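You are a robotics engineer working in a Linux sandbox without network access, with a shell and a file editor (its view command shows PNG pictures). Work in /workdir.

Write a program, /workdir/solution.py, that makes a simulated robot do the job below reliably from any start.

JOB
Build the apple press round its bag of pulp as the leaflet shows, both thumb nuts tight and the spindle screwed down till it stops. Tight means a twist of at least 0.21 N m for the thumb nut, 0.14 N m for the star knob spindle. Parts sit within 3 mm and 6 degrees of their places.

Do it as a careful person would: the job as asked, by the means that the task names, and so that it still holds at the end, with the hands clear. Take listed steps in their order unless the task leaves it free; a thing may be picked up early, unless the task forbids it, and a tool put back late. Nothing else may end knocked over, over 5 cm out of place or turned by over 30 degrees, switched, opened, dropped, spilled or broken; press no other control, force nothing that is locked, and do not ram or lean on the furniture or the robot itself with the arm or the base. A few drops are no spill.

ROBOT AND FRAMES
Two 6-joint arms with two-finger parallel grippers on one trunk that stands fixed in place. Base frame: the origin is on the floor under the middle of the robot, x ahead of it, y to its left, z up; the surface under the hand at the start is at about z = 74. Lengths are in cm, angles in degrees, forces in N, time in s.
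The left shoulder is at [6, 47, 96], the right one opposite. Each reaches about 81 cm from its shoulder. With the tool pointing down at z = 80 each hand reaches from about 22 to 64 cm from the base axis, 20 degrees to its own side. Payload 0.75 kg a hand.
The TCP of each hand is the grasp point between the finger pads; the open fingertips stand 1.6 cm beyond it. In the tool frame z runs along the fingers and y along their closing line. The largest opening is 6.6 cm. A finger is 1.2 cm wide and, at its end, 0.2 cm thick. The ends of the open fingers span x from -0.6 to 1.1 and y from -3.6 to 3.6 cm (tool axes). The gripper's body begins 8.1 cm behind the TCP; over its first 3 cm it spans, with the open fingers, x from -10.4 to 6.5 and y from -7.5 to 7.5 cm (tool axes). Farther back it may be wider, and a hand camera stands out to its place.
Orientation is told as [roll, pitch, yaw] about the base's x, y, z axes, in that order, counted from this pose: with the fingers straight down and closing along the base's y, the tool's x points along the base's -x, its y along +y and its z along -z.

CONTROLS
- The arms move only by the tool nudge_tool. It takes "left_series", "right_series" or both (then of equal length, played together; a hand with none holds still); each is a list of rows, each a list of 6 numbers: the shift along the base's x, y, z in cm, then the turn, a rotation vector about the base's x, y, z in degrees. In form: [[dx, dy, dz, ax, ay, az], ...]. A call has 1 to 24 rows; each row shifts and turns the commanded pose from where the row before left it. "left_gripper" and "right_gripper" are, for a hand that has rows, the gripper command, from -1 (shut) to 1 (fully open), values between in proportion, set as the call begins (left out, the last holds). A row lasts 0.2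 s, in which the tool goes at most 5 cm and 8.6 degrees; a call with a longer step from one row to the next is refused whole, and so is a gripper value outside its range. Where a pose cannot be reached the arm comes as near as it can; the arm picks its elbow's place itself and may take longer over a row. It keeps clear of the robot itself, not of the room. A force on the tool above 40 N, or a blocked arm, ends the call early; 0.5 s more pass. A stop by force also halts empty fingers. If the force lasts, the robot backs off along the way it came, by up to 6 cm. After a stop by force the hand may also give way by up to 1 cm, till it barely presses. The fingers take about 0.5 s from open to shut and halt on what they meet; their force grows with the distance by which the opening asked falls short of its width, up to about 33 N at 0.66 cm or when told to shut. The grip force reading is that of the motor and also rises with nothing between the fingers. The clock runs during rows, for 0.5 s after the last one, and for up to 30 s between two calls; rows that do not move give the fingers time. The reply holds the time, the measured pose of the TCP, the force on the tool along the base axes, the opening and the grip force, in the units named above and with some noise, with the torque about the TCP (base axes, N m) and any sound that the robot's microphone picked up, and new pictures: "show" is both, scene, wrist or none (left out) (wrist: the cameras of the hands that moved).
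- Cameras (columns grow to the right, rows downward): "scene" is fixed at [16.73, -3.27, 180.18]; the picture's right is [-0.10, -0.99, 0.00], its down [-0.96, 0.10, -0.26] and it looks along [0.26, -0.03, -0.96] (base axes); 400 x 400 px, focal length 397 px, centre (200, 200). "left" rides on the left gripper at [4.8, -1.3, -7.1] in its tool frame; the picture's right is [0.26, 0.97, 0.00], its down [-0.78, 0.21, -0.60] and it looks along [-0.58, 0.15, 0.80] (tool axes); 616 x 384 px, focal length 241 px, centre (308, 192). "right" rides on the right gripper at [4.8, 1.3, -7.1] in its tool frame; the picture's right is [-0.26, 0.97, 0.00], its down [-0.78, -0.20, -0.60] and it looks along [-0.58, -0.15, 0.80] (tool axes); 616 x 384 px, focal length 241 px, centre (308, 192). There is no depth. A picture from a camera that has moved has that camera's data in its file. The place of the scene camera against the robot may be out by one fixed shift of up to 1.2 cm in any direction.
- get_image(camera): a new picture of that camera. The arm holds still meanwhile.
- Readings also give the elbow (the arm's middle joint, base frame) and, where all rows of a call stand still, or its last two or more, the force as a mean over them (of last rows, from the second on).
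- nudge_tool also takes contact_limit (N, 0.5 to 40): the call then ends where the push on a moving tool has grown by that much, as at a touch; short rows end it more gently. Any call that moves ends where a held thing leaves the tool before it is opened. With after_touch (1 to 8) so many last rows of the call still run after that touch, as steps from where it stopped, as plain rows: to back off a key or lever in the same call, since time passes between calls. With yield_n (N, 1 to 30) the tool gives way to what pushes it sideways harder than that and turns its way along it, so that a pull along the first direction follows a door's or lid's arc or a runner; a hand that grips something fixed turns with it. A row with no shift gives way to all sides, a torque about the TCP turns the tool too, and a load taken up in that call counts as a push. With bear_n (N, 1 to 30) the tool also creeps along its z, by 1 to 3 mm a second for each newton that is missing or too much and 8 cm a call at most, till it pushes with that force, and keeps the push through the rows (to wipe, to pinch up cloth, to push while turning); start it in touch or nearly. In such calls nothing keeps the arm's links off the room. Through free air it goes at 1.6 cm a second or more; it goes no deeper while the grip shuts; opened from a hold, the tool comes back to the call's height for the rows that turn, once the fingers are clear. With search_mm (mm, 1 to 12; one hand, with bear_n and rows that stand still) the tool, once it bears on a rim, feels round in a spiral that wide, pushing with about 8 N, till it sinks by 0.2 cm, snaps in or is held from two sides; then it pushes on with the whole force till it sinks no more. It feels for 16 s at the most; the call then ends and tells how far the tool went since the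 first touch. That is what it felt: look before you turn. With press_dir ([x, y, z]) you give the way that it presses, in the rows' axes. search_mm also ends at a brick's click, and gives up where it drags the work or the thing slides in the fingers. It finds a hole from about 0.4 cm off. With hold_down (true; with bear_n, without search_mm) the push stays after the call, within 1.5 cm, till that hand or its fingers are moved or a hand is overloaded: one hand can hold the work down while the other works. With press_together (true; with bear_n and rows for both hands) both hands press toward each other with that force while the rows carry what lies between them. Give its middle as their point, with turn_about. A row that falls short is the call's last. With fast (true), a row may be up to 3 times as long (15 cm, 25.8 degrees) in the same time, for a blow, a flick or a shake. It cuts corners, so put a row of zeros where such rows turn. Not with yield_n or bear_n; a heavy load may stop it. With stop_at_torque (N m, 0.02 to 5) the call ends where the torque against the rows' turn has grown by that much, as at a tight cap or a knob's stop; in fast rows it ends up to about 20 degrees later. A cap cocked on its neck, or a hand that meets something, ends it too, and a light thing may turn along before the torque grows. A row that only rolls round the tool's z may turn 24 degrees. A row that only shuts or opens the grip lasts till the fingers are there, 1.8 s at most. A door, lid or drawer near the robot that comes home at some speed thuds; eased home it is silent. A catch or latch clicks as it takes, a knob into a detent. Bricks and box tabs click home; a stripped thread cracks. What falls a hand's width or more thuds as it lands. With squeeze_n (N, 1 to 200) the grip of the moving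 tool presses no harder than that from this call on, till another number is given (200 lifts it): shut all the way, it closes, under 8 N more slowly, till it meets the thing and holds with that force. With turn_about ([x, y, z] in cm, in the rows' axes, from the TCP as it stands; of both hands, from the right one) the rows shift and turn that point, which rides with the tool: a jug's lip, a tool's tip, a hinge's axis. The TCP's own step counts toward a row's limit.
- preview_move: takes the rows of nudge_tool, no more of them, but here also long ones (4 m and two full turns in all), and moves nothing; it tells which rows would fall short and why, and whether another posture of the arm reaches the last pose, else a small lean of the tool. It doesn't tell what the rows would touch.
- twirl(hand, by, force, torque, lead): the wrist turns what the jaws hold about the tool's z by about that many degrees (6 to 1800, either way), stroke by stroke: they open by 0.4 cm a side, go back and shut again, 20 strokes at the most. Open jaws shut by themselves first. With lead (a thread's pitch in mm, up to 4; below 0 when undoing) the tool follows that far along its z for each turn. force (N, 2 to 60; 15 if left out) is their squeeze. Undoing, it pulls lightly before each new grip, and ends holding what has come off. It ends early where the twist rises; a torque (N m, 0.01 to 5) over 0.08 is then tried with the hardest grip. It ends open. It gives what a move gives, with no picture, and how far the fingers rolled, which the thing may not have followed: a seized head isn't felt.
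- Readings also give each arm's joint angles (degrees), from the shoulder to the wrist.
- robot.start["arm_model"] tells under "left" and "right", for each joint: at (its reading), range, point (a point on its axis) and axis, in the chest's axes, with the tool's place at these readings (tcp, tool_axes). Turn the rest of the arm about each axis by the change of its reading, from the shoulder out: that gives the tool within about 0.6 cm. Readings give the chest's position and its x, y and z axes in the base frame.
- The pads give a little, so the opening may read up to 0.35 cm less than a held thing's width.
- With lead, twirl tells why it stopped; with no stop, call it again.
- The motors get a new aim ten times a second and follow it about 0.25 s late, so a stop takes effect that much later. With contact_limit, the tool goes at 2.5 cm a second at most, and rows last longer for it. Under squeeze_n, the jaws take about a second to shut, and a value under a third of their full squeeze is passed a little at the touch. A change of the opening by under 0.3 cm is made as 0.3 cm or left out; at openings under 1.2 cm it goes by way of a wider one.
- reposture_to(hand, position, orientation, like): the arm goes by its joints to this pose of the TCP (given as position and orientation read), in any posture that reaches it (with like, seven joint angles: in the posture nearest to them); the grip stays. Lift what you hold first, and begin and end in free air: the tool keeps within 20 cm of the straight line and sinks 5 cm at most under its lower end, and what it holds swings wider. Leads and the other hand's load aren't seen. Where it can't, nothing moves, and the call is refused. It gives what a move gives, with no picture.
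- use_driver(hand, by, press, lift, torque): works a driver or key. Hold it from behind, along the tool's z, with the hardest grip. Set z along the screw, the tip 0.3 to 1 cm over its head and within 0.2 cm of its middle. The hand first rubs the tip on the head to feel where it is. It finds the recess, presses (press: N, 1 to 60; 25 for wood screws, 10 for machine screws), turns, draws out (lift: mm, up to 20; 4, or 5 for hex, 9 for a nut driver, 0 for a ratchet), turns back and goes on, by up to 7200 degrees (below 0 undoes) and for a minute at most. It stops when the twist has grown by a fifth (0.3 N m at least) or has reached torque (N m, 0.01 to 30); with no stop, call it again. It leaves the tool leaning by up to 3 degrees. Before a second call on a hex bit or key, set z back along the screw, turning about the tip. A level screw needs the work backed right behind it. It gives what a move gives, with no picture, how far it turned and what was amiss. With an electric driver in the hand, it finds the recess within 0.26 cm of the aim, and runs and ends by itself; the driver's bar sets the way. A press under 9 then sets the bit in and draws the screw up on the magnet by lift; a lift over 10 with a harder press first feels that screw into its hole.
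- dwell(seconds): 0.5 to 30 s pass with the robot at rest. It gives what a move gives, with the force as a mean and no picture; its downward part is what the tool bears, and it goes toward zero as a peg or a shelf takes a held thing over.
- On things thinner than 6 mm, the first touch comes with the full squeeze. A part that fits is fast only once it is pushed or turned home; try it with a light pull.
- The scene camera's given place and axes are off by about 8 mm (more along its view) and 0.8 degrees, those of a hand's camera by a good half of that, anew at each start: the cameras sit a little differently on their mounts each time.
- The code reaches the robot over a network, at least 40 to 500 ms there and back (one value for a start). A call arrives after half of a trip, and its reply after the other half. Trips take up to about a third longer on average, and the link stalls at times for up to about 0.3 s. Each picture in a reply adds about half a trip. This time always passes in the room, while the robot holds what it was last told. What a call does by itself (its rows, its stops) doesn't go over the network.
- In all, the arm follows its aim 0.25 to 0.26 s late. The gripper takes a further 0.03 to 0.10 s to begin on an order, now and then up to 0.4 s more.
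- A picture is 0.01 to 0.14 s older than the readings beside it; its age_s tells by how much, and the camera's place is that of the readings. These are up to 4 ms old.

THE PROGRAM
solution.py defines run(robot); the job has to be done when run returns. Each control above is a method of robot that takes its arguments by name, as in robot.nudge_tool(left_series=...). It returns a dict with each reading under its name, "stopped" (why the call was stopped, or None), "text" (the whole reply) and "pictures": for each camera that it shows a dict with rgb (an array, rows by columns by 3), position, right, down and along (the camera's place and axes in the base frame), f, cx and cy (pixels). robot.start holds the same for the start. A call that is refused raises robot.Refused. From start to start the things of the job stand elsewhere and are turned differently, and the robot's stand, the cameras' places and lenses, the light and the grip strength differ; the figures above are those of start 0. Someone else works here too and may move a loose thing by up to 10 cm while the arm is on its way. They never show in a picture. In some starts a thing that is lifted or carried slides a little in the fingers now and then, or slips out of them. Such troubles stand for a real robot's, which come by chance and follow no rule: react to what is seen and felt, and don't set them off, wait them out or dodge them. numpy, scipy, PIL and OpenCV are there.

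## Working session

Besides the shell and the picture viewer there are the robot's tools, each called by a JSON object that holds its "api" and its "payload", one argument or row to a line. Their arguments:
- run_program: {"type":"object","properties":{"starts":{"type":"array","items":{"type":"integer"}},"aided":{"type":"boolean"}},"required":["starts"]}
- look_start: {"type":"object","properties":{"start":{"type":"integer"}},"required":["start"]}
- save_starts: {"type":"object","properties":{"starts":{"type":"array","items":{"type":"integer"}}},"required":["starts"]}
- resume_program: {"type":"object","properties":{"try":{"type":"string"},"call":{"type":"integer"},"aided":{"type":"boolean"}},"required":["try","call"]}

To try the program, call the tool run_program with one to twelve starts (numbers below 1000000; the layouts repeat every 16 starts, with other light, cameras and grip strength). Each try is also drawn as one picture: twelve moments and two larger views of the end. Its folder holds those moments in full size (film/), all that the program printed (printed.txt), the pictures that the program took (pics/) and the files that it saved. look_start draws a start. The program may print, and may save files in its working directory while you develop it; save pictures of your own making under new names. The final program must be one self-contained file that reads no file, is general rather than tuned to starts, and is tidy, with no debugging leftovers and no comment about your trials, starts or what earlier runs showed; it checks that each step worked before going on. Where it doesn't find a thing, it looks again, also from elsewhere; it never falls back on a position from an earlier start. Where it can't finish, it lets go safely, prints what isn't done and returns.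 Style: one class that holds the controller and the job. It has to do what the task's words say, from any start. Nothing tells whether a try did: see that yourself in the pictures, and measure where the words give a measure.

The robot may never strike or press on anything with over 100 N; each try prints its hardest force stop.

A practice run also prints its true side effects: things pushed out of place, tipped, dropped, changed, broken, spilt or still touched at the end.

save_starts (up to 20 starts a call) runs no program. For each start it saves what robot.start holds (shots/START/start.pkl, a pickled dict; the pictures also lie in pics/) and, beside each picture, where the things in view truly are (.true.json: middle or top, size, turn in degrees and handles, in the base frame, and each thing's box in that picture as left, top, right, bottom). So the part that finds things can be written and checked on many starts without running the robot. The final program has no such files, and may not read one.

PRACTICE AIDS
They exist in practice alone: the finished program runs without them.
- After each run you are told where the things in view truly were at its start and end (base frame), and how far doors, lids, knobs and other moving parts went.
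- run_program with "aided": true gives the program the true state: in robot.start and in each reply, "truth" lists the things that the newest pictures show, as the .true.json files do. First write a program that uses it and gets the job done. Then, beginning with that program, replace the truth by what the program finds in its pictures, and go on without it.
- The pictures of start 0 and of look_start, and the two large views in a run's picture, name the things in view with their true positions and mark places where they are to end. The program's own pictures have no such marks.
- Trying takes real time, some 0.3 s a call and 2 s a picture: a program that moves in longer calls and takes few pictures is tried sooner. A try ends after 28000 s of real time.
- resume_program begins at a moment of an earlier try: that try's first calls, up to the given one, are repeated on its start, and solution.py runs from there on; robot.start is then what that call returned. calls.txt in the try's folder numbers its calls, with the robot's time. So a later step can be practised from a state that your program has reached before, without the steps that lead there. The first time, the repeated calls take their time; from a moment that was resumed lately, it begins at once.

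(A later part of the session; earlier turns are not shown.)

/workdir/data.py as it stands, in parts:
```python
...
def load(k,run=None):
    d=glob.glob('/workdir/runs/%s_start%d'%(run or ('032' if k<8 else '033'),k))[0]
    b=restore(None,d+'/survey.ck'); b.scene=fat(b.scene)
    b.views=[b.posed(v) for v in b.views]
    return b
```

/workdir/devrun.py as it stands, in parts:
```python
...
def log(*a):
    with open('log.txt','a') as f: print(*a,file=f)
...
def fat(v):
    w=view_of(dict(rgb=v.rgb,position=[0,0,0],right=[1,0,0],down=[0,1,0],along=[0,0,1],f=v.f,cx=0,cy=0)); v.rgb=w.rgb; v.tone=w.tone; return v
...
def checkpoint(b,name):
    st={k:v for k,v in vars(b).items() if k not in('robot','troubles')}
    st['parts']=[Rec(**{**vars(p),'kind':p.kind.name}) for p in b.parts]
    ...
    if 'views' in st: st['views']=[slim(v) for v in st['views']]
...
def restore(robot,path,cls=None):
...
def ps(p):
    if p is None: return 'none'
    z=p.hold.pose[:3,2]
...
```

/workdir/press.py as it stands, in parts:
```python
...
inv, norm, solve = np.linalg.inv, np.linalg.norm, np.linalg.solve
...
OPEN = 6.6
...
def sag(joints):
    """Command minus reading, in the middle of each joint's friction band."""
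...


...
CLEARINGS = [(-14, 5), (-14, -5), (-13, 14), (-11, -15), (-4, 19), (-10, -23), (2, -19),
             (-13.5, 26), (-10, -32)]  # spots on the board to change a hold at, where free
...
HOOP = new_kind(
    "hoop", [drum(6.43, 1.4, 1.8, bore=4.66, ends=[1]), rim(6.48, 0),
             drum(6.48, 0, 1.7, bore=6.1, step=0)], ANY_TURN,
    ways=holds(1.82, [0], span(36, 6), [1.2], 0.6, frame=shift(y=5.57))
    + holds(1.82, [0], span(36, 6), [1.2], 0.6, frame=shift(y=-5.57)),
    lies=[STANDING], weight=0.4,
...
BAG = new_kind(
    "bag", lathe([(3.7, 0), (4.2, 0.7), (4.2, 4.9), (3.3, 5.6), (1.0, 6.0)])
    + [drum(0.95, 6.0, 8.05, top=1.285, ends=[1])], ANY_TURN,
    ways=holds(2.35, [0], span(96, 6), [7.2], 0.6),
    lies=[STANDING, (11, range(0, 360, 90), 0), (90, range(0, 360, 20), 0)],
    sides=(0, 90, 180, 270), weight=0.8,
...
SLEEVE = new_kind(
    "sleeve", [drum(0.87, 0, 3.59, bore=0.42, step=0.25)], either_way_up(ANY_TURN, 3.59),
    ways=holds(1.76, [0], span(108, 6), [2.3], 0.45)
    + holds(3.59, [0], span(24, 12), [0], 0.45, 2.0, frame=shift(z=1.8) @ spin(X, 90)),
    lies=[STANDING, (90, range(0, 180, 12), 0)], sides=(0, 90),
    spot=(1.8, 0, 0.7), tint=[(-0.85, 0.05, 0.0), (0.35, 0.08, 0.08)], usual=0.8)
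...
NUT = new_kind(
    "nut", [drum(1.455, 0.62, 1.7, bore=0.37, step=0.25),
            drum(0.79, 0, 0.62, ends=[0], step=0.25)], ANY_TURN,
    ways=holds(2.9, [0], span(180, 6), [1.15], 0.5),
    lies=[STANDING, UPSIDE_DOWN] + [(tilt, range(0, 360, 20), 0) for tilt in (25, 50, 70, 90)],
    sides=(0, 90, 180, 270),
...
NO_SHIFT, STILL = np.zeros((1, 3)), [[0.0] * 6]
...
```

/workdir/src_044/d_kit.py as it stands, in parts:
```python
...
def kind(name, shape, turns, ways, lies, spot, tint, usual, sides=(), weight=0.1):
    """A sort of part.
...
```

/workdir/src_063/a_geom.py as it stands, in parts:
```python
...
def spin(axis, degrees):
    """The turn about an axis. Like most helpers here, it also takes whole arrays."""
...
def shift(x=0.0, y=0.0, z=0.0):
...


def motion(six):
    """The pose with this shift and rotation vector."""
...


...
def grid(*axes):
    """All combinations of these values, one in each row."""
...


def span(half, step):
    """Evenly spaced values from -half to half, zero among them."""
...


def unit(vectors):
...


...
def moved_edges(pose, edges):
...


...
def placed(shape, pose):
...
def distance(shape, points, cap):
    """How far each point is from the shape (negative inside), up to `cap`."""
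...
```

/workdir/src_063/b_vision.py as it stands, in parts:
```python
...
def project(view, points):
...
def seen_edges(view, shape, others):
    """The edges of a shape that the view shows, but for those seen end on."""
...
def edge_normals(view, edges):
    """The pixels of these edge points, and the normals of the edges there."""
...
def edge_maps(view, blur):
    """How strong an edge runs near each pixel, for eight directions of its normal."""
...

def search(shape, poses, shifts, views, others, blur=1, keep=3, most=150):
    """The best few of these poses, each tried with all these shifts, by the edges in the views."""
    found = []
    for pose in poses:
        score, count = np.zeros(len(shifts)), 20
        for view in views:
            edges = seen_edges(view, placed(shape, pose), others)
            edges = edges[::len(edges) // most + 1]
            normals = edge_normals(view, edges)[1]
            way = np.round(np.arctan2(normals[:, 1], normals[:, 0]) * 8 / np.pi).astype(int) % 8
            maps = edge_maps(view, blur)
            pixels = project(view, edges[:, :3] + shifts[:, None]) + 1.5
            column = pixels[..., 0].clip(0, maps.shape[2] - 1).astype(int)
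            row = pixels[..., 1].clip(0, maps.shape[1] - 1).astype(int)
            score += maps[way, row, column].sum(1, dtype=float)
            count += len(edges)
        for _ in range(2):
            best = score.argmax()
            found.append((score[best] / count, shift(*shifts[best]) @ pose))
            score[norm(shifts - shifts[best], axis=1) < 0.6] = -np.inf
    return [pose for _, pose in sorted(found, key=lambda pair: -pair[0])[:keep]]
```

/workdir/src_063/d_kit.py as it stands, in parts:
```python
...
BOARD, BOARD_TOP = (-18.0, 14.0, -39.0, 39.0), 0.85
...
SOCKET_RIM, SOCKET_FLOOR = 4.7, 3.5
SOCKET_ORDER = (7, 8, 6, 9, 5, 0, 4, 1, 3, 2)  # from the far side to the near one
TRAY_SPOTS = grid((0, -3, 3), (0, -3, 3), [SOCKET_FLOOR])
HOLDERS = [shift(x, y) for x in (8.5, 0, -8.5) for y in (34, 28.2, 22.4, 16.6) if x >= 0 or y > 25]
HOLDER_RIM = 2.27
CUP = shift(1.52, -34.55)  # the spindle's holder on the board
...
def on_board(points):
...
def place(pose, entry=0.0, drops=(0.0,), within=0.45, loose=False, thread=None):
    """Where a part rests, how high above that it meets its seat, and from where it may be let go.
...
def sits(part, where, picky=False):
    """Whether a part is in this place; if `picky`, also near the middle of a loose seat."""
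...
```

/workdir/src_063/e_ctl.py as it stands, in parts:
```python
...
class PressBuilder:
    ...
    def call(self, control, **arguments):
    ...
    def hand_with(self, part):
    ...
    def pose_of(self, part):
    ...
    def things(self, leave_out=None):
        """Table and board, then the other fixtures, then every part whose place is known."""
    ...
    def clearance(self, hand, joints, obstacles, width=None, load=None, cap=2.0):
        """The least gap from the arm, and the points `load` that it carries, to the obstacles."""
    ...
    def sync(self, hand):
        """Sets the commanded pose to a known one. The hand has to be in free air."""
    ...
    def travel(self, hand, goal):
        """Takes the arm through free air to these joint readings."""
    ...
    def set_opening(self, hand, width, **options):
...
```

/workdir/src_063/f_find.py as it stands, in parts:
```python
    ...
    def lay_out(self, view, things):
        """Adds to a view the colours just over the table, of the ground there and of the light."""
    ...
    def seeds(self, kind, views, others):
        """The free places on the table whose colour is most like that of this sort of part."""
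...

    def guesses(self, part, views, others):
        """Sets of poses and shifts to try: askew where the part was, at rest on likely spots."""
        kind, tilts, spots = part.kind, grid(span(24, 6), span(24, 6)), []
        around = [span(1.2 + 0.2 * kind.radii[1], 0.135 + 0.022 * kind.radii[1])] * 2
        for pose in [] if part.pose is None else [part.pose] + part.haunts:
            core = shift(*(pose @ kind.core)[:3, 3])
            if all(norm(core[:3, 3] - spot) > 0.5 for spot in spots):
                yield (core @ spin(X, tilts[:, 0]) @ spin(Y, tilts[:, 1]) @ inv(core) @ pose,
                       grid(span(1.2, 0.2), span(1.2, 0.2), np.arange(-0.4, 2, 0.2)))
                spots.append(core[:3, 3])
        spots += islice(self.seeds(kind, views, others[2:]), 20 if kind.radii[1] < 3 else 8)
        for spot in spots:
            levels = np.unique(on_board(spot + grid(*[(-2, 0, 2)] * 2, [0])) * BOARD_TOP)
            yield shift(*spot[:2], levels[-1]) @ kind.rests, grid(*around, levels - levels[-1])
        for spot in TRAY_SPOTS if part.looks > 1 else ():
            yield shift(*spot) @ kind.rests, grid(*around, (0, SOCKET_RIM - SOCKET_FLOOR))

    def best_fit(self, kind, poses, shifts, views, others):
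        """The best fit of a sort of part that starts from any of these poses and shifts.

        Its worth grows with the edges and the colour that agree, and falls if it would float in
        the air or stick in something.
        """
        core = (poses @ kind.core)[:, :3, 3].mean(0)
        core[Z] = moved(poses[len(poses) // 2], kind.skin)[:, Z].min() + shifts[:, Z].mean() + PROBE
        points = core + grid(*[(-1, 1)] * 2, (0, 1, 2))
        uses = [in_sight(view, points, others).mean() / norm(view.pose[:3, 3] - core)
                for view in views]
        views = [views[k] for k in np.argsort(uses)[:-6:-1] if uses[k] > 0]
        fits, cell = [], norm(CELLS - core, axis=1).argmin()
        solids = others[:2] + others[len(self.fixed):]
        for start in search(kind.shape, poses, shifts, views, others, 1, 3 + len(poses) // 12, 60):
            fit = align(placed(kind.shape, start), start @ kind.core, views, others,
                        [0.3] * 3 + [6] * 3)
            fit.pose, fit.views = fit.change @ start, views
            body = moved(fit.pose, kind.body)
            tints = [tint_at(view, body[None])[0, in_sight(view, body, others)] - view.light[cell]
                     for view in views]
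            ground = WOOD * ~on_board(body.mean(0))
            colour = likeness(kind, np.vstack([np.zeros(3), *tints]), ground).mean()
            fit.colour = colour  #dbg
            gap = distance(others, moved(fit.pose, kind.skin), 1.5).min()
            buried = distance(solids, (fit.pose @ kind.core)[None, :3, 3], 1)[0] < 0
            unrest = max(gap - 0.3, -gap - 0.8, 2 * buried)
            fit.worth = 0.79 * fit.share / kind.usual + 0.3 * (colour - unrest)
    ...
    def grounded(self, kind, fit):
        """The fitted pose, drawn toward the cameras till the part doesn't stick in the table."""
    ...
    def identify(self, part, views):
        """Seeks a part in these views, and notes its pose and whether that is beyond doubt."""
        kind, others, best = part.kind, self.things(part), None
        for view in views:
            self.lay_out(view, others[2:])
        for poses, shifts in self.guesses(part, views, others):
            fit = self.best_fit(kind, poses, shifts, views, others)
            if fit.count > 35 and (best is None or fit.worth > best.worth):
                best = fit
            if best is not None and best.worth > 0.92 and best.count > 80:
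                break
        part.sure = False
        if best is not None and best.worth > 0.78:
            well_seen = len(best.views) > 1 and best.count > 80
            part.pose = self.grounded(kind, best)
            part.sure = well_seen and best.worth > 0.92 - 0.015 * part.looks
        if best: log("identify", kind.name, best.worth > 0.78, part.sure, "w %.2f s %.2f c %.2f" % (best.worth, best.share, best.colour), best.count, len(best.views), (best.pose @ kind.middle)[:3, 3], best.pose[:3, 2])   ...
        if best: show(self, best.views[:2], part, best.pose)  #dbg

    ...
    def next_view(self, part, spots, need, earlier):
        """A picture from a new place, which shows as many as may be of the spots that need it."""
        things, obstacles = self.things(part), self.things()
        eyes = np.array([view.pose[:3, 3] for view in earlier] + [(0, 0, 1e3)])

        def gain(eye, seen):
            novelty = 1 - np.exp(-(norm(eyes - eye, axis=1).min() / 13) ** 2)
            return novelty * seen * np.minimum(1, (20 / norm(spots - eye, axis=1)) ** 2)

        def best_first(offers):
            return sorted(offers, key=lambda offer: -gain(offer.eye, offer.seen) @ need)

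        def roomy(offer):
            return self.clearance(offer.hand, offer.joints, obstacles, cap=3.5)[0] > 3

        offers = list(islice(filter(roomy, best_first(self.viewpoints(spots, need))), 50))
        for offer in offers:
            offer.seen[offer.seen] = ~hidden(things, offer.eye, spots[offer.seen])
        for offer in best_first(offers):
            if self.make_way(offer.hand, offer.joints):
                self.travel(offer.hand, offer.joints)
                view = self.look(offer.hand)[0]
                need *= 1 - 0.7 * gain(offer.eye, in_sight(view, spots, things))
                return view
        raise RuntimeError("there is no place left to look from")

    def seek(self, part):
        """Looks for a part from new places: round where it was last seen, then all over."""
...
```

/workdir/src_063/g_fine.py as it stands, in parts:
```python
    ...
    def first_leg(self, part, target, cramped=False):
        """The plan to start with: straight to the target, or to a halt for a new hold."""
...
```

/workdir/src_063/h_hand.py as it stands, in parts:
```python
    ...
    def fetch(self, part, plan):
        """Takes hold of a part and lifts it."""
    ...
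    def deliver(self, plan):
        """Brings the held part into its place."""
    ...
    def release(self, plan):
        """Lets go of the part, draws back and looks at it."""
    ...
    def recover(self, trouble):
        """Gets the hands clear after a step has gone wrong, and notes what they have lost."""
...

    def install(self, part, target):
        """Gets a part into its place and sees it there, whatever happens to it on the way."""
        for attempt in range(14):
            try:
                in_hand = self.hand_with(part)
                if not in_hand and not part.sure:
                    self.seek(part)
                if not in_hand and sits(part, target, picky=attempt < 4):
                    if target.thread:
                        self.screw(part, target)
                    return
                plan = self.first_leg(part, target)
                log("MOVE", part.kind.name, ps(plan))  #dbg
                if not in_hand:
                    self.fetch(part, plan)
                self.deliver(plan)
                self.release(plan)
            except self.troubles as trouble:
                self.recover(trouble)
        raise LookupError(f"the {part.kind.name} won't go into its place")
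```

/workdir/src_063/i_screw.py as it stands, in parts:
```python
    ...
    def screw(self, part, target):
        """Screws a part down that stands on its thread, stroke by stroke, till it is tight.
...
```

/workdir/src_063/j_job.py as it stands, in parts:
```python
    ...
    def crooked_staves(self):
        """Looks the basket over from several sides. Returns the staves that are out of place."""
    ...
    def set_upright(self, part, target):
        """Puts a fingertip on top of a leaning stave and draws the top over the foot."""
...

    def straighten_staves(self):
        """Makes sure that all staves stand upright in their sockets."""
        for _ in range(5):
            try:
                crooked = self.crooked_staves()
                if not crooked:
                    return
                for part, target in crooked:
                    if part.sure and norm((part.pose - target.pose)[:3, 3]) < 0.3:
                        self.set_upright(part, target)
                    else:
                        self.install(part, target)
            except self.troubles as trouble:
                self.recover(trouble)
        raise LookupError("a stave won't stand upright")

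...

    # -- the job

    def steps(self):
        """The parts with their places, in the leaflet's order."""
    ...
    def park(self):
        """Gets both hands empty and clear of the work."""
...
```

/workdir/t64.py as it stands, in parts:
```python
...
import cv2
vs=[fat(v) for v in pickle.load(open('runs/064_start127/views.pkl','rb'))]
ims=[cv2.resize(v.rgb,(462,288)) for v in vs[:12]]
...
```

```bash
cd /workdir; export OMP_NUM_THREADS=1 OPENBLAS_NUM_THREADS=1; cat > t65.py <<'E'
from devrun import *
from scipy.ndimage import maximum_filter
b=restore(None,'runs/064_start127/lost.ck')
vs=[fat(v) for v in pickle.load(open('runs/064_start127/views.pkl','rb'))]
hoop=[p for p in b.parts if p.kind is HOOP][0]
def edge_votes(view, edges, shifts, blur):
    normals = edge_normals(view, edges)[1]
    way = np.round(np.arctan2(normals[:, 1], normals[:, 0]) * 8 / np.pi).astype(int) % 8
    maps = edge_maps(view, blur)
    pixels = project(view, edges[:, :3] + shifts[:, None]) + 1.5
    column = pixels[..., 0].clip(0, maps.shape[2] - 1).astype(int)
    row = pixels[..., 1].clip(0, maps.shape[1] - 1).astype(int)
    return maps[way, row, column]
WAYS=unit(grid(*[(-1,0,1)]*3)[:13])
def lodgings(kind, views, others, blur=2, N=900):
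    axes=span(12.4,0.4),span(19.2,0.4),np.arange(0,20,0.4)
    size=np.array([len(a) for a in axes])
    voxels=grid(*axes); free=distance(others,voxels,1)>0.1
    votes=np.zeros((len(WAYS),len(voxels)),np.int16)
    t=time.time()
    for k,way in enumerate(WAYS):
        edges=np.hstack([voxels,0*voxels+way])[free]
        for view in views: votes[k,free]+=edge_votes(view,edges,NO_SHIFT,blur)[0]
    votes=votes.reshape(-1,*size).astype(np.float32)
    print('votes',time.time()-t,votes.std(),votes.max())
    edges=np.vstack([moved_edges(inv(kind.middle)@s.pose,s.edges) for s in kind.shape])
    edges=edges[::len(edges)//50+1]
    m=int(norm(edges[:,:3],axis=1).max()/0.4)+1
    votes=np.pad(votes,[(0,0)]+[(m,m)]*3)
    found=[]
    for turn in motion(np.c_[np.zeros((N,3)),Rotation.random(N,0).as_rotvec(degrees=True)]):
        e=moved_edges(turn,edges); ways=abs(e[:,3:]@WAYS.T).argmax(1); c=np.round(e[:,:3]/0.4).astype(int)+m
        score=sum(votes[w,i:i+size[0],j:j+size[1],k:k+size[2]] for w,(i,j,k) in zip(ways,c))
        best=score.argmax(); found.append((score.flat[best]/len(e)/len(views),shift(*voxels[best])@turn@inv(kind.middle)))
    print('all',time.time()-t)
    return sorted(found,key=lambda f:-f[0])
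others=b.things(hoop)
for n in (4,8,16):
    f=lodgings(HOOP,vs[:n],others)
    for s,p in f[:6]: print(n,round(s,1),(p@HOOP.middle)[:3,3].round(1),p[:3,2].round(2))
E
python t65.py
```

```text
votes 2.0068471431732178 18.172081 208.0
all 5.609283447265625
4 8.1 [-2.  -7.6  7.6] [-0.14 -0.82  0.55]
4 7.0 [-2.  -9.2  8.8] [ 0.27  0.82 -0.51]
4 6.8 [-1.6 -8.   8. ] [ 0.27  0.75 -0.6 ]
4 6.5 [-2.  -8.8  8.8] [ 0.39  0.79 -0.48]
4 6.2 [-1.6 -7.6  8. ] [-0.22 -0.86  0.46]
4 6.1 [-2.  -8.4  8.4] [ 0.32  0.67 -0.67]
votes 3.3364992141723633 26.381426 365.0
all 6.864713191986084
8 6.6 [-2.  -7.6  7.6] [-0.14 -0.82  0.55]
8 6.6 [-2.  -8.4  8.4] [ 0.28  0.65 -0.71]
8 6.3 [-2.  -8.4  8.4] [ 0.31  0.65 -0.69]
8 6.3 [-2.  -8.4  8.4] [ 0.32  0.67 -0.67]
8 6.2 [-2.  -9.2  8.8] [ 0.27  0.82 -0.51]
8 6.2 [-2.  -9.2  8.8] [ 0.16  0.87 -0.47]
votes 6.693218231201172 37.478607 679.0
all 10.304833173751831
16 7.1 [-2.  -8.4  8.4] [ 0.28  0.65 -0.71]
16 6.8 [-2.  -8.4  8.4] [ 0.31  0.65 -0.69]
16 6.5 [-2.  -8.4  8.4] [ 0.39  0.69 -0.61]
16 6.4 [-2.4 -9.2  8.8] [ 0.27  0.75 -0.6 ]
16 6.4 [-2.4 -9.6  8.8] [ 0.27  0.82 -0.51]
16 6.4 [-2.  -8.4  8.4] [ 0.32  0.67 -0.67]
```

```bash
cd /workdir; export OMP_NUM_THREADS=1 OPENBLAS_NUM_THREADS=1; python - <<'E'
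import re
p='src/b_vision.py'; s=open(p).read()
old=s[s.index('def search(shape'):]
new='''def edge_votes(view, edges, shifts, blur):
    """How strongly the view shows each of these edge points after each of these shifts."""
    normals = edge_normals(view, edges)[1]
    way = np.round(np.arctan2(normals[:, 1], normals[:, 0]) * 8 / np.pi).astype(int) % 8
    maps = edge_maps(view, blur)
    pixels = project(view, edges[:, :3] + shifts[:, None]) + 1.5
    column = pixels[..., 0].clip(0, maps.shape[2] - 1).astype(int)
    row = pixels[..., 1].clip(0, maps.shape[1] - 1).astype(int)
    return maps[way, row, column]


def search(shape, poses, shifts, views, others, blur=1, keep=3, most=150):
    """The best few of these poses, each tried with all these shifts, by the edges in the views."""
    found = []
    for pose in poses:
        score, count = np.zeros(len(shifts)), 20
        for view in views:
            edges = seen_edges(view, placed(shape, pose), others)
            edges = edges[::len(edges) // most + 1]
            score += edge_votes(view, edges, shifts, blur).sum(1, dtype=float)
            count += len(edges)
        for _ in range(2):
            best = score.argmax()
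            found.append((score[best] / count, shift(*shifts[best]) @ pose))
            score[norm(shifts - shifts[best], axis=1) < 0.6] = -np.inf
    return [pose for _, pose in sorted(found, key=lambda pair: -pair[0])[:keep]]


def search_space(shape, turns, axes, views, others):
    """Poses of a shape with these turns, each at its best place on a grid; the likeliest first."""
    points, size, step = grid(*axes), [len(axis) for axis in axes], axes[X][1] - axes[X][0]
    ways, free = unit(grid(*[(-1, 0, 1)] * 3)[:13]), distance(others, points, 1) > 0.1
    votes = np.zeros((len(ways), len(points)), np.float32)
    for (k, way), view in product(enumerate(ways), views):
        edges = np.hstack(np.broadcast_arrays(points[free], way))
        votes[k, free] += edge_votes(view, edges, np.zeros((1, 3)), 2)[0]
    edges = np.vstack([moved_edges(solid.pose, solid.edges) for solid in shape])
    edges, found = edges[::len(edges) // 50 + 1], []
    border = int(norm(edges[:, :3], axis=1).max() / step) + 1
    votes = np.pad(votes.reshape(-1, *size), [(0, 0)] + [(border, border)] * 3)
    for turn in turns:
        turned = moved_edges(turn, edges)
        nearest = abs(turned[:, 3:] @ ways.T).argmax(1)
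        corners = np.round(turned[:, :3] / step).astype(int) + border
        score = sum(votes[way][tuple(map(slice, corner, corner + size))]
                    for way, corner in zip(nearest, corners))
        found.append((score.max(), shift(*points[score.argmax()]) @ turn))
    return [pose for _, pose in sorted(found, key=lambda pair: -pair[0])]
'''
s=s.replace(old,new); open(p,'w').write(s)

p='src/f_find.py'; s=open(p).read()
old=s[s.index('    def guesses('):s.index('    def best_fit(')]
new='''    def lodgings(self, kind, views, others):
        """The likeliest poses, at any tilt, of a part that has come to hang or lean on the press."""
        turns = motion(np.c_[np.zeros((900, 3)), Rotation.random(900, self.chance).as_rotvec(True)])
        poses, kept = search_space(placed(kind.shape, inv(kind.middle)), turns, PRESS_SPACE,
                                   views, others), []
        for pose in poses:
            if all(norm((pose - one)[:3, 2:] * (3, 1)) > 1.5 for one in kept):
                kept.append(pose)
                yield pose @ inv(kind.middle)

    def guesses(self, part, views, others):
        """Sets of poses and shifts to try: askew where the part was, at rest on likely spots."""
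        kind, tilts, spots = part.kind, grid(span(24, 6), span(24, 6)), []
        around = [span(1.2 + 0.2 * kind.radii[1], 0.135 + 0.022 * kind.radii[1])] * 2

        def askew(pose):
            core = shift(*(pose @ kind.core)[:3, 3])
            return (core @ spin(X, tilts[:, 0]) @ spin(Y, tilts[:, 1]) @ inv(core) @ pose,
                    grid(span(1.2, 0.2), span(1.2, 0.2), np.arange(-0.4, 2, 0.2)))

        for pose in [] if part.pose is None else [part.pose] + part.haunts:
            core = (pose @ kind.core)[:3, 3]
            if all(norm(core - spot) > 0.5 for spot in spots):
                yield askew(pose)
                spots.append(core)
        spots += islice(self.seeds(kind, views, others[2:]), 20 if kind.radii[1] < 3 else 8)
        for spot in spots:
            levels = np.unique(on_board(spot + grid(*[(-2, 0, 2)] * 2, [0])) * BOARD_TOP)
            yield shift(*spot[:2], levels[-1]) @ kind.rests, grid(*around, levels - levels[-1])
        if part.looks > 1:
            for spot in TRAY_SPOTS:
                yield shift(*spot) @ kind.rests, grid(*around, (0, SOCKET_RIM - SOCKET_FLOOR))
            yield from map(askew, islice(self.lodgings(kind, views, others), 8))

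'''
s=s.replace(old,new); open(p,'w').write(s)
p='src/d_kit.py'; s=open(p).read()
s=s.replace('''TRAY_SPOTS = grid((0, -3, 3), (0, -3, 3), [SOCKET_FLOOR])
''','''TRAY_SPOTS = grid((0, -3, 3), (0, -3, 3), [SOCKET_FLOOR])
PRESS_SPACE = span(14, 0.4), span(18, 0.4), np.arange(0, 21, 0.4)
'''); open(p,'w').write(s)
E
./build.sh; cat > t65.py <<'E'
from devrun import *
press.log=print; press.show=lambda *a:None
b=restore(None,'runs/064_start127/lost.ck')
vs=[fat(v) for v in pickle.load(open('runs/064_start127/views.pkl','rb'))]
hoop=[p for p in b.parts if p.kind is HOOP][0]
bf=b.best_fit
def best_fit(*a):
    f=bf(*a); print('   w %.2f s %.2f c %.2f n %d'%(f.worth,f.share,f.colour,f.count),(f.pose@HOOP.middle)[:3,3].round(1),f.pose[:3,2].round(2)) if f.worth>0.6 else None; return f
b.best_fit=best_fit
for n in (4,6,8,16):
    hoop.looks=n//2; p0=hoop.pose; t=time.time(); b.identify(hoop,vs[:n]); print(n,time.time()-t); hoop.pose=p0
E
python t65.py
```

```text
long 1264 101 """The likeliest poses, at any tilt, of a part that has come
undefined set() unused set()
unknown attrs set() 2075 lines
   w 1.07 s 0.74 c 0.77 n 92 [ 0.1 -0.2 12.9] [ 0.2  -0.01  0.98]
identify hoop True False w 1.07 s 0.74 c 0.77 92 1 [ 0.06 -0.19 12.92] [ 0.2  -0.01  0.98]
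4 2.0015170574188232
   w 1.07 s 0.74 c 0.77 n 92 [ 0.1 -0.2 12.9] [ 0.2  -0.01  0.98]
identify hoop True False w 1.07 s 0.74 c 0.77 92 1 [ 0.06 -0.19 12.92] [ 0.2  -0.01  0.98]
6 2.435840606689453
   w 0.74 s 0.60 c 0.20 n 190 [-15.  -27.1   2.1] [-0.02 -0.18  0.98]
   w 0.94 s 0.67 c 0.61 n 143 [ 1.1  0.1 12.7] [ 0.2  -0.01  0.98]
identify hoop True True w 0.94 s 0.67 c 0.61 143 2 [ 1.07  0.08 12.7 ] [ 0.2  -0.01  0.98]
8 3.075714349746704
   w 1.11 s 0.84 c 0.55 n 698 [-1.8 -7.8  7.9] [-0.22 -0.79  0.57]
identify hoop True True w 1.11 s 0.84 c 0.55 698 5 [-1.8  -7.84  7.88] [-0.22 -0.79  0.57]
16 23.069701194763184
```

```bash
cd /workdir; export OMP_NUM_THREADS=1 OPENBLAS_NUM_THREADS=1; python - <<'E'
p='src/f_find.py'; s=open(p).read()
def rep(a,b):
    global s
    assert s.count(a)==1,a; s=s.replace(a,b)
rep('''"""The likeliest poses, at any tilt, of a part that has come to hang or lean on the press."""''','''"""The likeliest poses, at any tilt, of a part that hangs or leans on the press."""''')
rep('''        points = core + grid(*[(-1, 1)] * 2, (0, 1, 2))
''','''        half = np.clip(0.6 * kind.radii[1], 1, 4)
        points = core + grid(*[(-half, 0, half)] * 2, (0, 2))
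''')
rep('''            fit.pose, fit.views = fit.change @ start, views
''','''            fit.pose, fit.views = fit.change @ start, views
            fit.well_seen = len(views) > 1 and fit.count > 80
''')
old=s[s.index('        kind, others, best = part.kind'):s.index('        if best: log("identify"')]
rep(old,'''        kind, others, fits = part.kind, self.things(part), []
        for view in views:
            self.lay_out(view, others[2:])
        for poses, shifts in self.guesses(part, views, others):
            fits.append(self.best_fit(kind, poses, shifts, views, others))
            if fits[-1].well_seen and fits[-1].worth > 0.92:
                break
        best = max((fit for fit in fits if fit.count > 35 and fit.worth > 0.78),
                   key=lambda fit: fit.worth + 0.1 * fit.well_seen, default=None)
        part.sure = False
        if best:
            part.pose = self.grounded(kind, best)
            part.sure = best.well_seen and best.worth > 0.92 - 0.015 * part.looks
        best = best or max(fits, key=lambda fit: fit.worth, default=None)  #dbg
''')
open(p,'w').write(s)
E
./build.sh; python t65.py
```

```text
undefined set() unused set()
unknown attrs set() 2076 lines
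   w 0.81 s 0.59 c 0.49 n 201 [-0.5 -1.  12.9] [ 0.21 -0.01  0.98]
   w 0.62 s 0.50 c 0.21 n 127 [-0.2 -1.   4.6] [ 0.01 -0.02  1.  ]
   w 1.12 s 0.85 c 0.54 n 590 [-1.8 -7.8  7.9] [-0.22 -0.79  0.57]
identify hoop True True w 1.12 s 0.85 c 0.54 590 4 [-1.81 -7.84  7.88] [-0.22 -0.79  0.57]
4 13.302332878112793
   w 0.81 s 0.59 c 0.49 n 201 [-0.5 -1.  12.9] [ 0.21 -0.01  0.98]
   w 0.60 s 0.47 c 0.23 n 204 [-0.2 -1.   4.4] [-0.02  0.    1.  ]
   w 0.66 s 0.45 c 0.52 n 603 [-2.1 -9.2  8.8] [ 0.2   0.79 -0.58]
   w 1.14 s 0.86 c 0.55 n 710 [-1.8 -7.8  7.9] [-0.22 -0.79  0.57]
identify hoop True True w 1.14 s 0.86 c 0.55 710 5 [-1.81 -7.84  7.89] [-0.22 -0.79  0.57]
6 17.10495924949646
   w 0.72 s 0.51 c 0.50 n 230 [ 1.   0.2 12.7] [ 0.2  -0.    0.98]
   w 0.60 s 0.47 c 0.23 n 204 [-0.2 -1.   4.4] [-0.02  0.    1.  ]
   w 1.07 s 0.82 c 0.50 n 699 [-1.8 -7.8  7.9] [-0.23 -0.79  0.57]
identify hoop True True w 1.07 s 0.82 c 0.50 699 5 [-1.8  -7.84  7.91] [-0.23 -0.79  0.57]
8 17.768020153045654
   w 1.06 s 0.82 c 0.44 n 689 [-1.8 -7.8  7.9] [-0.23 -0.79  0.57]
identify hoop True True w 1.06 s 0.82 c 0.44 689 5 [-1.8  -7.84  7.92] [-0.23 -0.79  0.57]
16 24.7239670753479
```

```bash
cd /workdir; export OMP_NUM_THREADS=1 OPENBLAS_NUM_THREADS=1; python - <<'E'
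def edit(p,*pairs):
    s=open(p).read()
    for a,b in pairs:
        if isinstance(a,tuple): a=s[s.index(a[0]):s.index(a[1]) if a[1] else None]
        assert s.count(a)==1,a; s=s.replace(a,b)
    open(p,'w').write(s)
edit('src/f_find.py',
('''self.clearance(offer.hand, offer.joints, obstacles, cap=3.5)''','''self.clearance(offer.hand, offer.joints, obstacles, OPEN, cap=3.5)'''),
('''                self.travel(offer.hand, offer.joints)
''','''                self.travel(offer.hand, offer.joints)
                self.set_opening(offer.hand, OPEN)
'''))
edit('src/h_hand.py',(('    def install(',None),'''    def advance(self, part, target, picky):
        """Takes a part one move toward its place. Tells whether it needs no more."""
        in_hand = self.hand_with(part)
        if not in_hand and not part.sure:
            self.seek(part)
        if not in_hand and sits(part, target, picky):
            if target.thread:
                self.screw(part, target)
            return True
        plan = self.first_leg(part, target)
        log("MOVE", part.kind.name, ps(plan))  #dbg
        if not in_hand:
            self.fetch(part, plan)
        self.deliver(plan)
        self.release(plan)
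        return False

    def install(self, part, target):
        """Gets a part into its place and sees it there, whatever happens to it on the way."""
        for attempt in range(14):
            try:
                if self.advance(part, target, picky=attempt < 4):
                    return
            except self.troubles as trouble:
                self.recover(trouble)
        raise LookupError(f"the {part.kind.name} won't go into its place")
'''))
edit('src/j_job.py',(('    def straighten_staves(','    # -- the job'),'''    def straighten(self, staves):
        """Rights these staves: with a fingertip if they only lean, else by putting them in anew."""
        for part, target in staves:
            if part.sure and norm((part.pose - target.pose)[:3, 3]) < 0.3:
                self.set_upright(part, target)
            else:
                self.install(part, target)

    def lay_aside(self, part):
        """Moves a part to a free place on the board."""
        halts = self.halts(part)
        if not halts:
            raise LookupError(f"there is no room to lay the {part.kind.name} down")
        self.install(part, halts[0])

    def bind_staves(self, hoop, target):
        """Puts the hoop on the staves, which are looked over before and after each of its moves."""
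        for attempt in range(16):
            try:
                if not hoop.sure and not self.hand_with(hoop):
                    self.seek(hoop)
                log("REVIEW", self.pose_of(hoop)[:3, 3])  #dbg
                crooked = self.crooked_staves()
                if not crooked:
                    if self.advance(hoop, target, picky=attempt < 5):
                        return
                elif self.pose_of(hoop)[Z, 3] < BOARD_TOP + 1.5:
                    self.straighten(crooked)
                elif self.crooked_staves():
                    self.lay_aside(hoop)
            except self.troubles as trouble:
                self.recover(trouble)
        raise LookupError("the hoop won't sit on upright staves")

'''))
E
./build.sh; cat > solution.py <<'E'
import sys; sys.path.insert(0,'/workdir')
from devrun import *
@guard
def run(robot):
    b=restore(robot,'/workdir/runs/063_start127/step9.ck'); CENTRE.append(np.array([48,-8,74.]))
    b.call('dwell',seconds=0.5)
    hoop=[p for p in b.parts if p.kind is HOOP][0]; arm=b.arms['right']
    arm.aim=arm.joints+sag(arm.joints)
    for h in b.arms: b.sync(h)
    hoop.haunts=[hoop.pose,shift(z=10.58)]; hoop.pose=shift(-2.5,-6,0.85); hoop.sure=False
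    try:
        b.bind_staves(*list(b.steps())[10])
        checkpoint(b,'step10')
    finally:
        b.park()
E
python - <<'E'
from devrun import *
b=restore(None,'runs/064_start127/lost.ck')
hoop=[p for p in b.parts if p.kind is HOOP][0]
print([h.pose[:3,3] for h in b.halts(hoop)])
E
```

```text
undefined set() unused set()
unknown attrs set() 2090 lines
[array([-10.  , -23.  ,   0.85])]
```

{"api": "resume_program", "payload": {
  "try": "063_start127",
  "call": 670,
  "aided": true
}}

```text
start 127: the program ran to its end; ended at 1849 s after 259 calls; force stops 0; side effects: none; picture: runs/065_start127/film.png
truly, at the start (base frame, cm): stave middle [56.5, 26.0, 79.1], turned -90.0 degrees; stave middle [56.5, 20.2, 79.1], turned -90.0 degrees; stave middle [56.5, 14.4, 79.1], turned -90.0 degrees; stave middle [56.5, 8.6, 79.1], turned -90.0 degrees; stave middle [48.0, 26.0, 79.1], turned -90.0 degrees; stave middle [48.0, 20.2, 79.1], turned -90.0 degrees; stave middle [48.0, 14.4, 79.1], turned -90.0 degrees; stave middle [48.0, 8.6, 79.1], turned -90.0 degrees; stave middle [39.5, 26.0, 79.1], turned -90.0 degrees; stave middle [39.5, 20.2, 79.1], turned -90.0 degrees; steel hoop middle [32.6, -34.0, 75.8], turned 118.0 degrees; apple pulp bag middle [41.7, -52.5, 78.0], turned -157.0 degrees; pressing plate middle [50.5, -27.0, 76.8], turned -90.0 degrees; cross beam middle [58.5, -34.0, 76.9], turned -90.0 degrees; black sleeve middle [53.4, 14.0, 76.7], turned -106.0 degrees; black sleeve middle [35.3, -18.4, 76.7], turned 85.0 degrees
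truly, at the end (base frame, cm): stave middle [53.0, -9.6, 81.7], turned -108.0 degrees; stave middle [53.1, -6.4, 81.7], turned -72.0 degrees; stave middle [51.1, -12.3, 81.7], turned -144.0 degrees; stave middle [51.1, -3.7, 81.7], turned -37.0 degrees; stave middle [48.0, -13.3, 81.7], turned -180.0 degrees; stave middle [47.9, -2.7, 81.7], turned 0.0 degrees; stave middle [44.8, -12.3, 81.7], turned -36.0 degrees; stave middle [44.8, -3.7, 81.7], turned -145.0 degrees; stave middle [42.9, -9.6, 81.8], turned -72.0 degrees; stave middle [42.9, -6.3, 81.7], turned 72.0 degrees; steel hoop middle [48.0, -8.1, 85.5], turned -92.0 degrees; apple pulp bag middle [41.7, -52.5, 78.0], turned -157.0 degrees; pressing plate middle [50.5, -27.0, 76.8], turned -90.0 degrees; cross beam middle [58.5, -34.0, 76.9], turned -90.0 degrees; black sleeve middle [53.4, 14.0, 76.7], turned -106.0 degrees; black sleeve middle [35.3, -18.4, 76.7], turned 85.0 degrees
```

```bash
cd /workdir; grep -v "fix \|  \[s" runs/065_start127/log.txt | cut -c1-170 | grep -v "^review 0.[89]" | head -150
```

```text
identify hoop True False w 0.80 s 0.56 c 0.58 258 2 [-0.84 -0.84 12.5 ] [0.21 0.09 0.97]
   TRUE hoop free 2 [-1.8 -7.9  7.9] minus est [-0.96 -7.06 -4.6 ] 55 yaw 78.0 178.7
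identify hoop True True w 1.09 s 0.83 c 0.52 745 4 [-1.8  -7.84  7.88] [-0.22 -0.79  0.57]
   TRUE hoop free 2 [-1.8 -7.9  7.9] minus est [ 0.   -0.06  0.02] 55 yaw 78.0 10.8
REVIEW [-1.6  -7.13  7.36]
review 0.74 76 [ 0.03 -0.18 -0.02]
review 0.77 158 [-0.07  0.03 -0.03]
review 0.53 154 [0.41 0.66 0.  ]
review 0.78 113 [-0.05 -0.02 -0.03]
review 0.75 158 [ 0.41  0.2  -0.04]
review 0.77 95 [-0.02  0.04 -0.05]
review 0.79 204 [-0.02  0.   -0.04]
review 0.73 136 [ 0.05 -0.12  0.03]
review 0.79 212 [-0.04  0.01 -0.02]
review 0.57 118 [ 0.42  0.57 -0.04]
review 0.76 124 [ 0.43  0.14 -0.02]
review 0.76 144 [-0.03  0.03 -0.03]
MOVE hoop right w1.82 h2.15 t0 cost 1.1 drop 0.00 [-1.6 -7.1  7.4]->[-10.  -23.    0.8]
part [-0.08 -0.01  0.03 -0.11  0.04  0.01] 0.76 69
   TRUE hoop free 1 [-1.8 -7.9  7.9] minus est [ 0.08 -0.05 -0.01] 55 yaw 78.0 120.8
shut 1.71 1.82 [-0.15  0.06  0.02]
lift [ 0.08  0.03 -0.06] 1.71 [ 0.8  0.5 -5. ]
watch 2.648253604960842 256 [  7.2  -17.64  -8.84] -0.08357503935028111
grip [-0.02 -0.13  0.09 -1.29 -1.14  0.32] 0.84 247
   TRUE hoop held 2 [ -9.9 -22.9   3. ] minus est [0.07 0.07 0.06] 2 yaw -180.0 30.0
enter [0. 0. 0.] [0. 0. 0.] [-0.08 -0.   -0.06] [-5.5 -2.6  0.4]
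grip [-0.   -0.    0.01  0.    0.03  0.04] 0.82 245
   TRUE hoop held 2 [ -9.8 -22.9   1.9] minus est [0.07 0.06 0.09] 0 yaw 180.0 29.7
seat [0.13 0.04 0.06] (0, 0, 0) [-4.5 -1.4  1.1]
part [ 0.15  0.08 -0.01  0.04 -0.13  0.  ] 0.79 289
   TRUE hoop free 2 [ -9.8 -22.9   1.8] minus est [0.06 0.02 0.06] 0 yaw 180.0 30.0
REVIEW [ -9.85 -22.92   0.84]
review 0.77 262 [ 0.01 -0.02 -0.03]
review 0.79 288 [ 0.09 -0.01 -0.06]
review 0.77 230 [-0.23  0.33 -0.05]
review 0.76 220 [-0.06 -0.01 -0.01]
review 0.79 204 [-0.06 -0.01 -0.01]
review 0.77 191 [-0.02  0.01 -0.06]
review 0.74 189 [ 0.4   0.14 -0.02]
touch -1.655712841820269 right [ 0.2   0.17 -0.97]
upright [ 0.02 -0.05 -0.32] [1.9 0.9 4.8]
upright [ 0.05 -0.1  -0.32] [-5.8 -2.8  1.4]
upright [0.09 0.15 0.17] [-0.4  0.6 -3. ]
touch -1.7116202705850376 right [ 0.2   0.17 -0.97]
upright [-0.09 -0.02 -0.25] [ 0.6 -0.7  4.6]
upright [-0.19 -0.05 -0.29] [ 6.   5.2 -0.9]
upright [ 0.02 -0.02  0.06] [ 1.1 -0.1 -3.9]
REVIEW [ -9.85 -22.92   0.84]
review 0.78 201 [-0.05  0.03  0.01]
review 0.79 246 [ 0.02  0.01 -0.03]
review 0.78 256 [-0.05  0.    0.  ]
review 0.79 101 [-0.07 -0.03 -0.03]
review 0.78 129 [-0.04  0.01 -0.03]
MOVE hoop right w1.82 h2.15 t0 cost 1.1 drop 0.00 [ -9.9 -22.9   0.8]->[ 0.   0.  10.6]
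part [ 0.02 -0.   -0.01  0.18 -0.51  0.  ] 0.78 146
   TRUE hoop free 1 [ -9.8 -22.9   1.8] minus est [0.05 0.03 0.07] 0 yaw 180.0 10.0
shut 1.71 1.82 [0.09 0.04 0.06]
lift [-0.08 -0.09 -0.27] 1.71 [ 0.9  0.  -5.5]
watch 3.2450657146334274 118 [ -3.3  -24.38 -17.16] 0.04200463059391829
   NOW hoop [-0.1  0.6 14. ] 1 -92.0 call 848
grip [-0.61 -0.03  0.16  1.11  0.18 -0.27] 0.75 318
   TRUE hoop held 2 [-0.1  0.6 14. ] minus est [-0.05  0.   -0.03] 1 yaw -92.0 90.3
enter [0. 0. 0.] [0. 0. 0.] [ 0.02 -0.08 -0.19] [0.5 0.4 0.9]
   NOW hoop [ 0.   0.1 12.1] 0 -92.0 call 855
   NOW hoop [-0.1  0.1 12.1] 0 -92.0 call 856
grip [-0.01  0.   -0.04 -0.11 -0.25 -0.2 ] 0.73 315
   TRUE hoop held 2 [ 0.   0.1 12.1] minus est [ 0.02  0.04 -0.01] 0 yaw -92.0 90.2
seat [-0.02  0.07  0.63] (0, 0, 0) [0.5 0.8 0.8]
   NOW hoop [ 0.  -0.1 11.6] 1 -92.0 call 862
   NOW hoop [ 0.  -0.1 11.5] 1 -92.0 call 863
grip [-0.01 -0.01  0.01  0.01 -0.06 -0.12] 0.75 315
   TRUE hoop held 2 [ 0.  -0.1 11.6] minus est [ 0.01 -0.01  0.04] 1 yaw -92.0 90.0
seat [-0.01 -0.08  0.08] [0. 0. 0.] [2.  1.6 1.8]
part [-0.07 -0.1  -0.02  0.16 -0.07  0.  ] 0.77 374
   TRUE hoop free 2 [ 0.  -0.1 11.5] minus est [ 0.07 -0.    0.04] 0 yaw -92.0 90.0
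REVIEW [-0.07 -0.1  10.56]
review 0.76 92 [ 0.02  0.   -0.  ]
review 0.71 35 [-0.09  0.04 -0.  ]
review 0.69 21 [-0.11 -0.   -0.  ]
CHECKPOINT step10 890 cpu 44 clock 1830.6
END calls 896 wall 198 cpu 44
```

View /workdir/runs/065_start127/film.png

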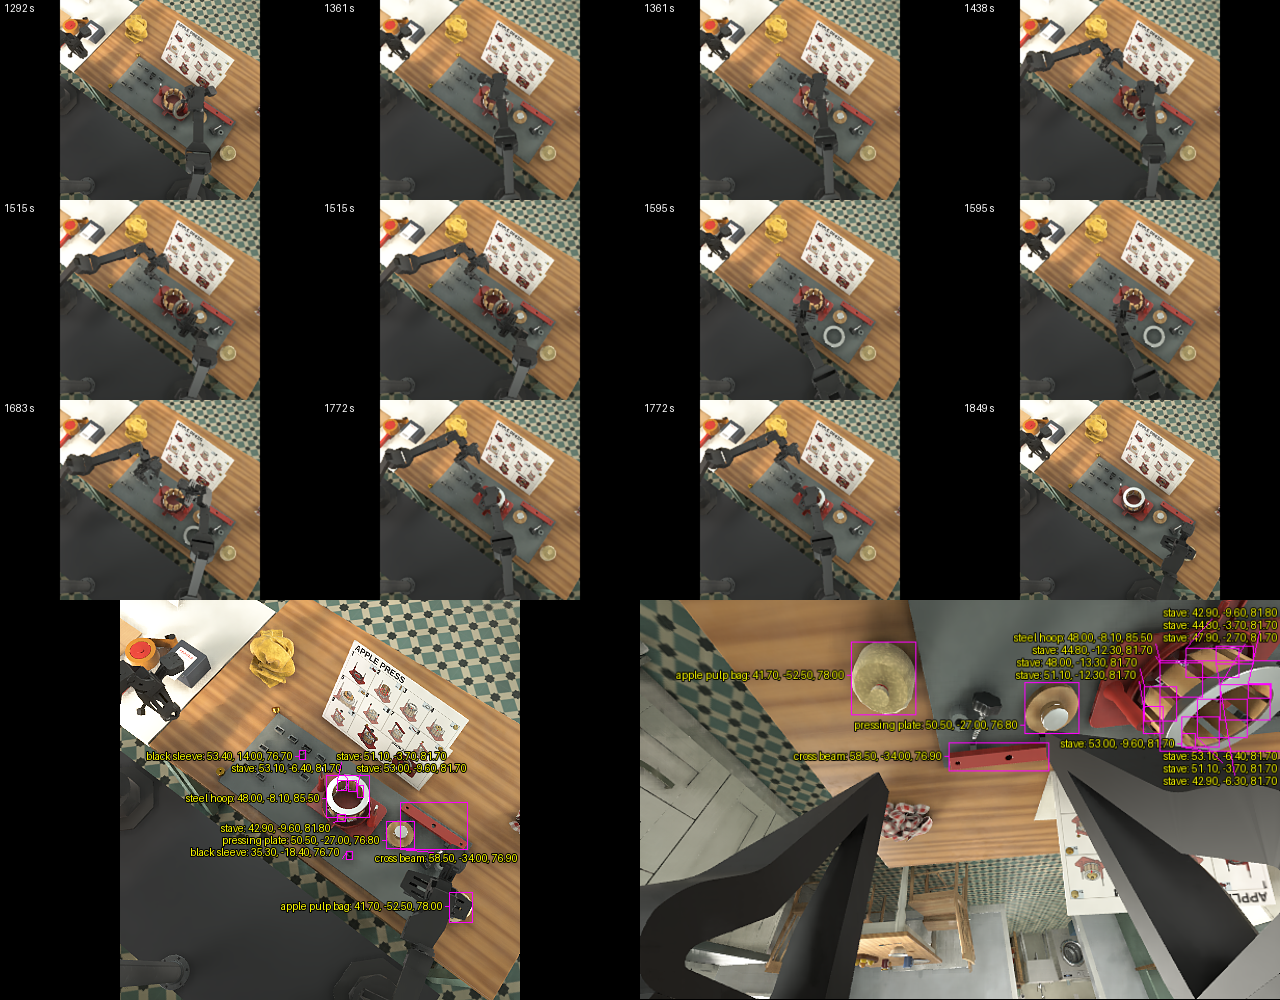

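```bash
cd /workdir; export OMP_NUM_THREADS=1 OPENBLAS_NUM_THREADS=1; cat > t66.py <<'E'
from devrun import *
import glob
seen=set()
extra=[(-14,-27),(-6,-27),(-14,-20),(-13,-34)]
base=list(press.CLEARINGS)
for d in sorted(glob.glob('runs/05[467]_*')+glob.glob('runs/063_*')):
    n=int(d.split('start')[1])%16
    if n in seen or not os.path.exists(d+'/step9.ck'): continue
    seen.add(n); b=restore(None,d+'/step9.ck')
    hoop=[p for p in b.parts if p.kind is HOOP][0]
    press.CLEARINGS[:]=base+extra
    print(n,hoop.pose[:2,3].round(0),[tuple(h.pose[:2,3].astype(int).tolist()) for h in b.halts(hoop)], [(p.kind.name[:2],*p.pose[:2,3].round(0).tolist()) for p in b.parts if p.kind in (SLEEVE,NUT,BAG) and p.pose is not None])
E
python t66.py
```

```text
15 [-15. -26.] [(-10, -23), (-14, -27), (-14, -20), (-13, -34)] [('ba', -6.0, -44.0), ('sl', -13.0, -10.0), ('sl', 5.0, 22.0), ('nu', 14.0, 40.0), ('nu', -15.0, 40.0)]
2 [-10. -22.] [(-14, -20)] [('ba', -10.0, -34.0), ('sl', -4.0, 20.0), ('sl', 14.0, 32.0), ('nu', -16.0, 22.0), ('nu', 6.0, 48.0)]
3 [-10. -22.] [(-10, -23), (-14, -27), (-14, -20)] [('ba', -11.0, -44.0), ('sl', 14.0, 12.0), ('sl', -15.0, 8.0), ('nu', -18.0, 12.0), ('nu', -15.0, 32.0)]
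4 [-14. -23.] [(-10, -23), (-14, -20)] [('ba', -11.0, -36.0), ('sl', -22.0, 8.0), ('sl', -17.0, 36.0), ('nu', -15.0, 32.0), ('nu', -13.0, 22.0)]
5 [-11. -26.] [(-10, -23), (-14, -27), (-14, -20)] [('ba', -10.0, -44.0), ('sl', 15.0, 28.0), ('sl', -13.0, 13.0), ('nu', -4.0, 16.0), ('nu', -16.0, 38.0)]
6 [ -9. -22.] [(-10, -23), (-14, -27), (-14, -20)] [('ba', -7.0, -38.0), ('sl', -7.0, 23.0), ('sl', -16.0, 39.0), ('nu', -19.0, 16.0), ('nu', -15.0, 32.0)]
7 [-10. -22.] [(-10, -23), (-14, -20)] [('ba', -10.0, -36.0), ('sl', -19.0, -10.0), ('sl', -14.0, 4.0), ('nu', -17.0, 18.0), ('nu', -15.0, 38.0)]
8 [ -9. -22.] [(-10, -23), (-14, -20)] [('ba', -14.0, -45.0), ('sl', 15.0, 30.0), ('sl', -17.0, 19.0), ('nu', -15.0, 8.0), ('nu', -16.0, 42.0)]
9 [-10. -22.] [(-14, -20)] [('ba', -10.0, -34.0), ('sl', 14.0, 36.0), ('sl', 5.0, 16.0), ('nu', -15.0, 9.0), ('nu', -16.0, 32.0)]
10 [-10. -22.] [(-10, -23), (-14, -27), (-14, -20)] [('ba', -8.0, -40.0), ('sl', -15.0, 19.0), ('sl', -22.0, 15.0), ('nu', -14.0, 9.0), ('nu', -15.0, 32.0)]
11 [-10. -22.] [(-10, -23), (-14, -20)] [('ba', -13.0, -38.0), ('sl', -5.0, 22.0), ('sl', 11.0, 30.0), ('nu', -15.0, 27.0), ('nu', 14.0, 24.0)]
12 [-10. -21.] [(-10, -23), (-14, -27), (-14, -20)] [('ba', -6.0, -43.0), ('sl', -23.0, 6.0), ('sl', -18.0, -3.0), ('nu', -8.0, 18.0), ('nu', -16.0, 37.0)]
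13 [-13. -25.] [(-10, -23), (-14, -27), (-14, -20)] [('ba', -10.0, -44.0), ('sl', -17.0, 5.0), ('sl', -17.0, -1.0), ('nu', -14.0, 15.0), ('nu', -15.0, 32.0)]
14 [-14. -24.] [(-10, -23), (-14, -27), (-14, -20)] [('ba', 0.0, -47.0), ('sl', 3.0, 18.0), ('nu', -14.0, 6.0), ('nu', -15.0, 37.0)]
0 [-16. -22.] [(-10, -23), (-14, -20)] [('ba', -7.0, -36.0), ('sl', -22.0, 6.0), ('sl', -17.0, 20.0), ('nu', 12.0, 31.0), ('nu', -16.0, 43.0)]
1 [-10. -21.] [(-10, -23), (-14, -20)] [('ba', -11.0, -36.0), ('sl', -14.0, 18.0), ('sl', 4.0, 17.0), ('nu', -18.0, 23.0), ('nu', -15.0, 32.0)]
```

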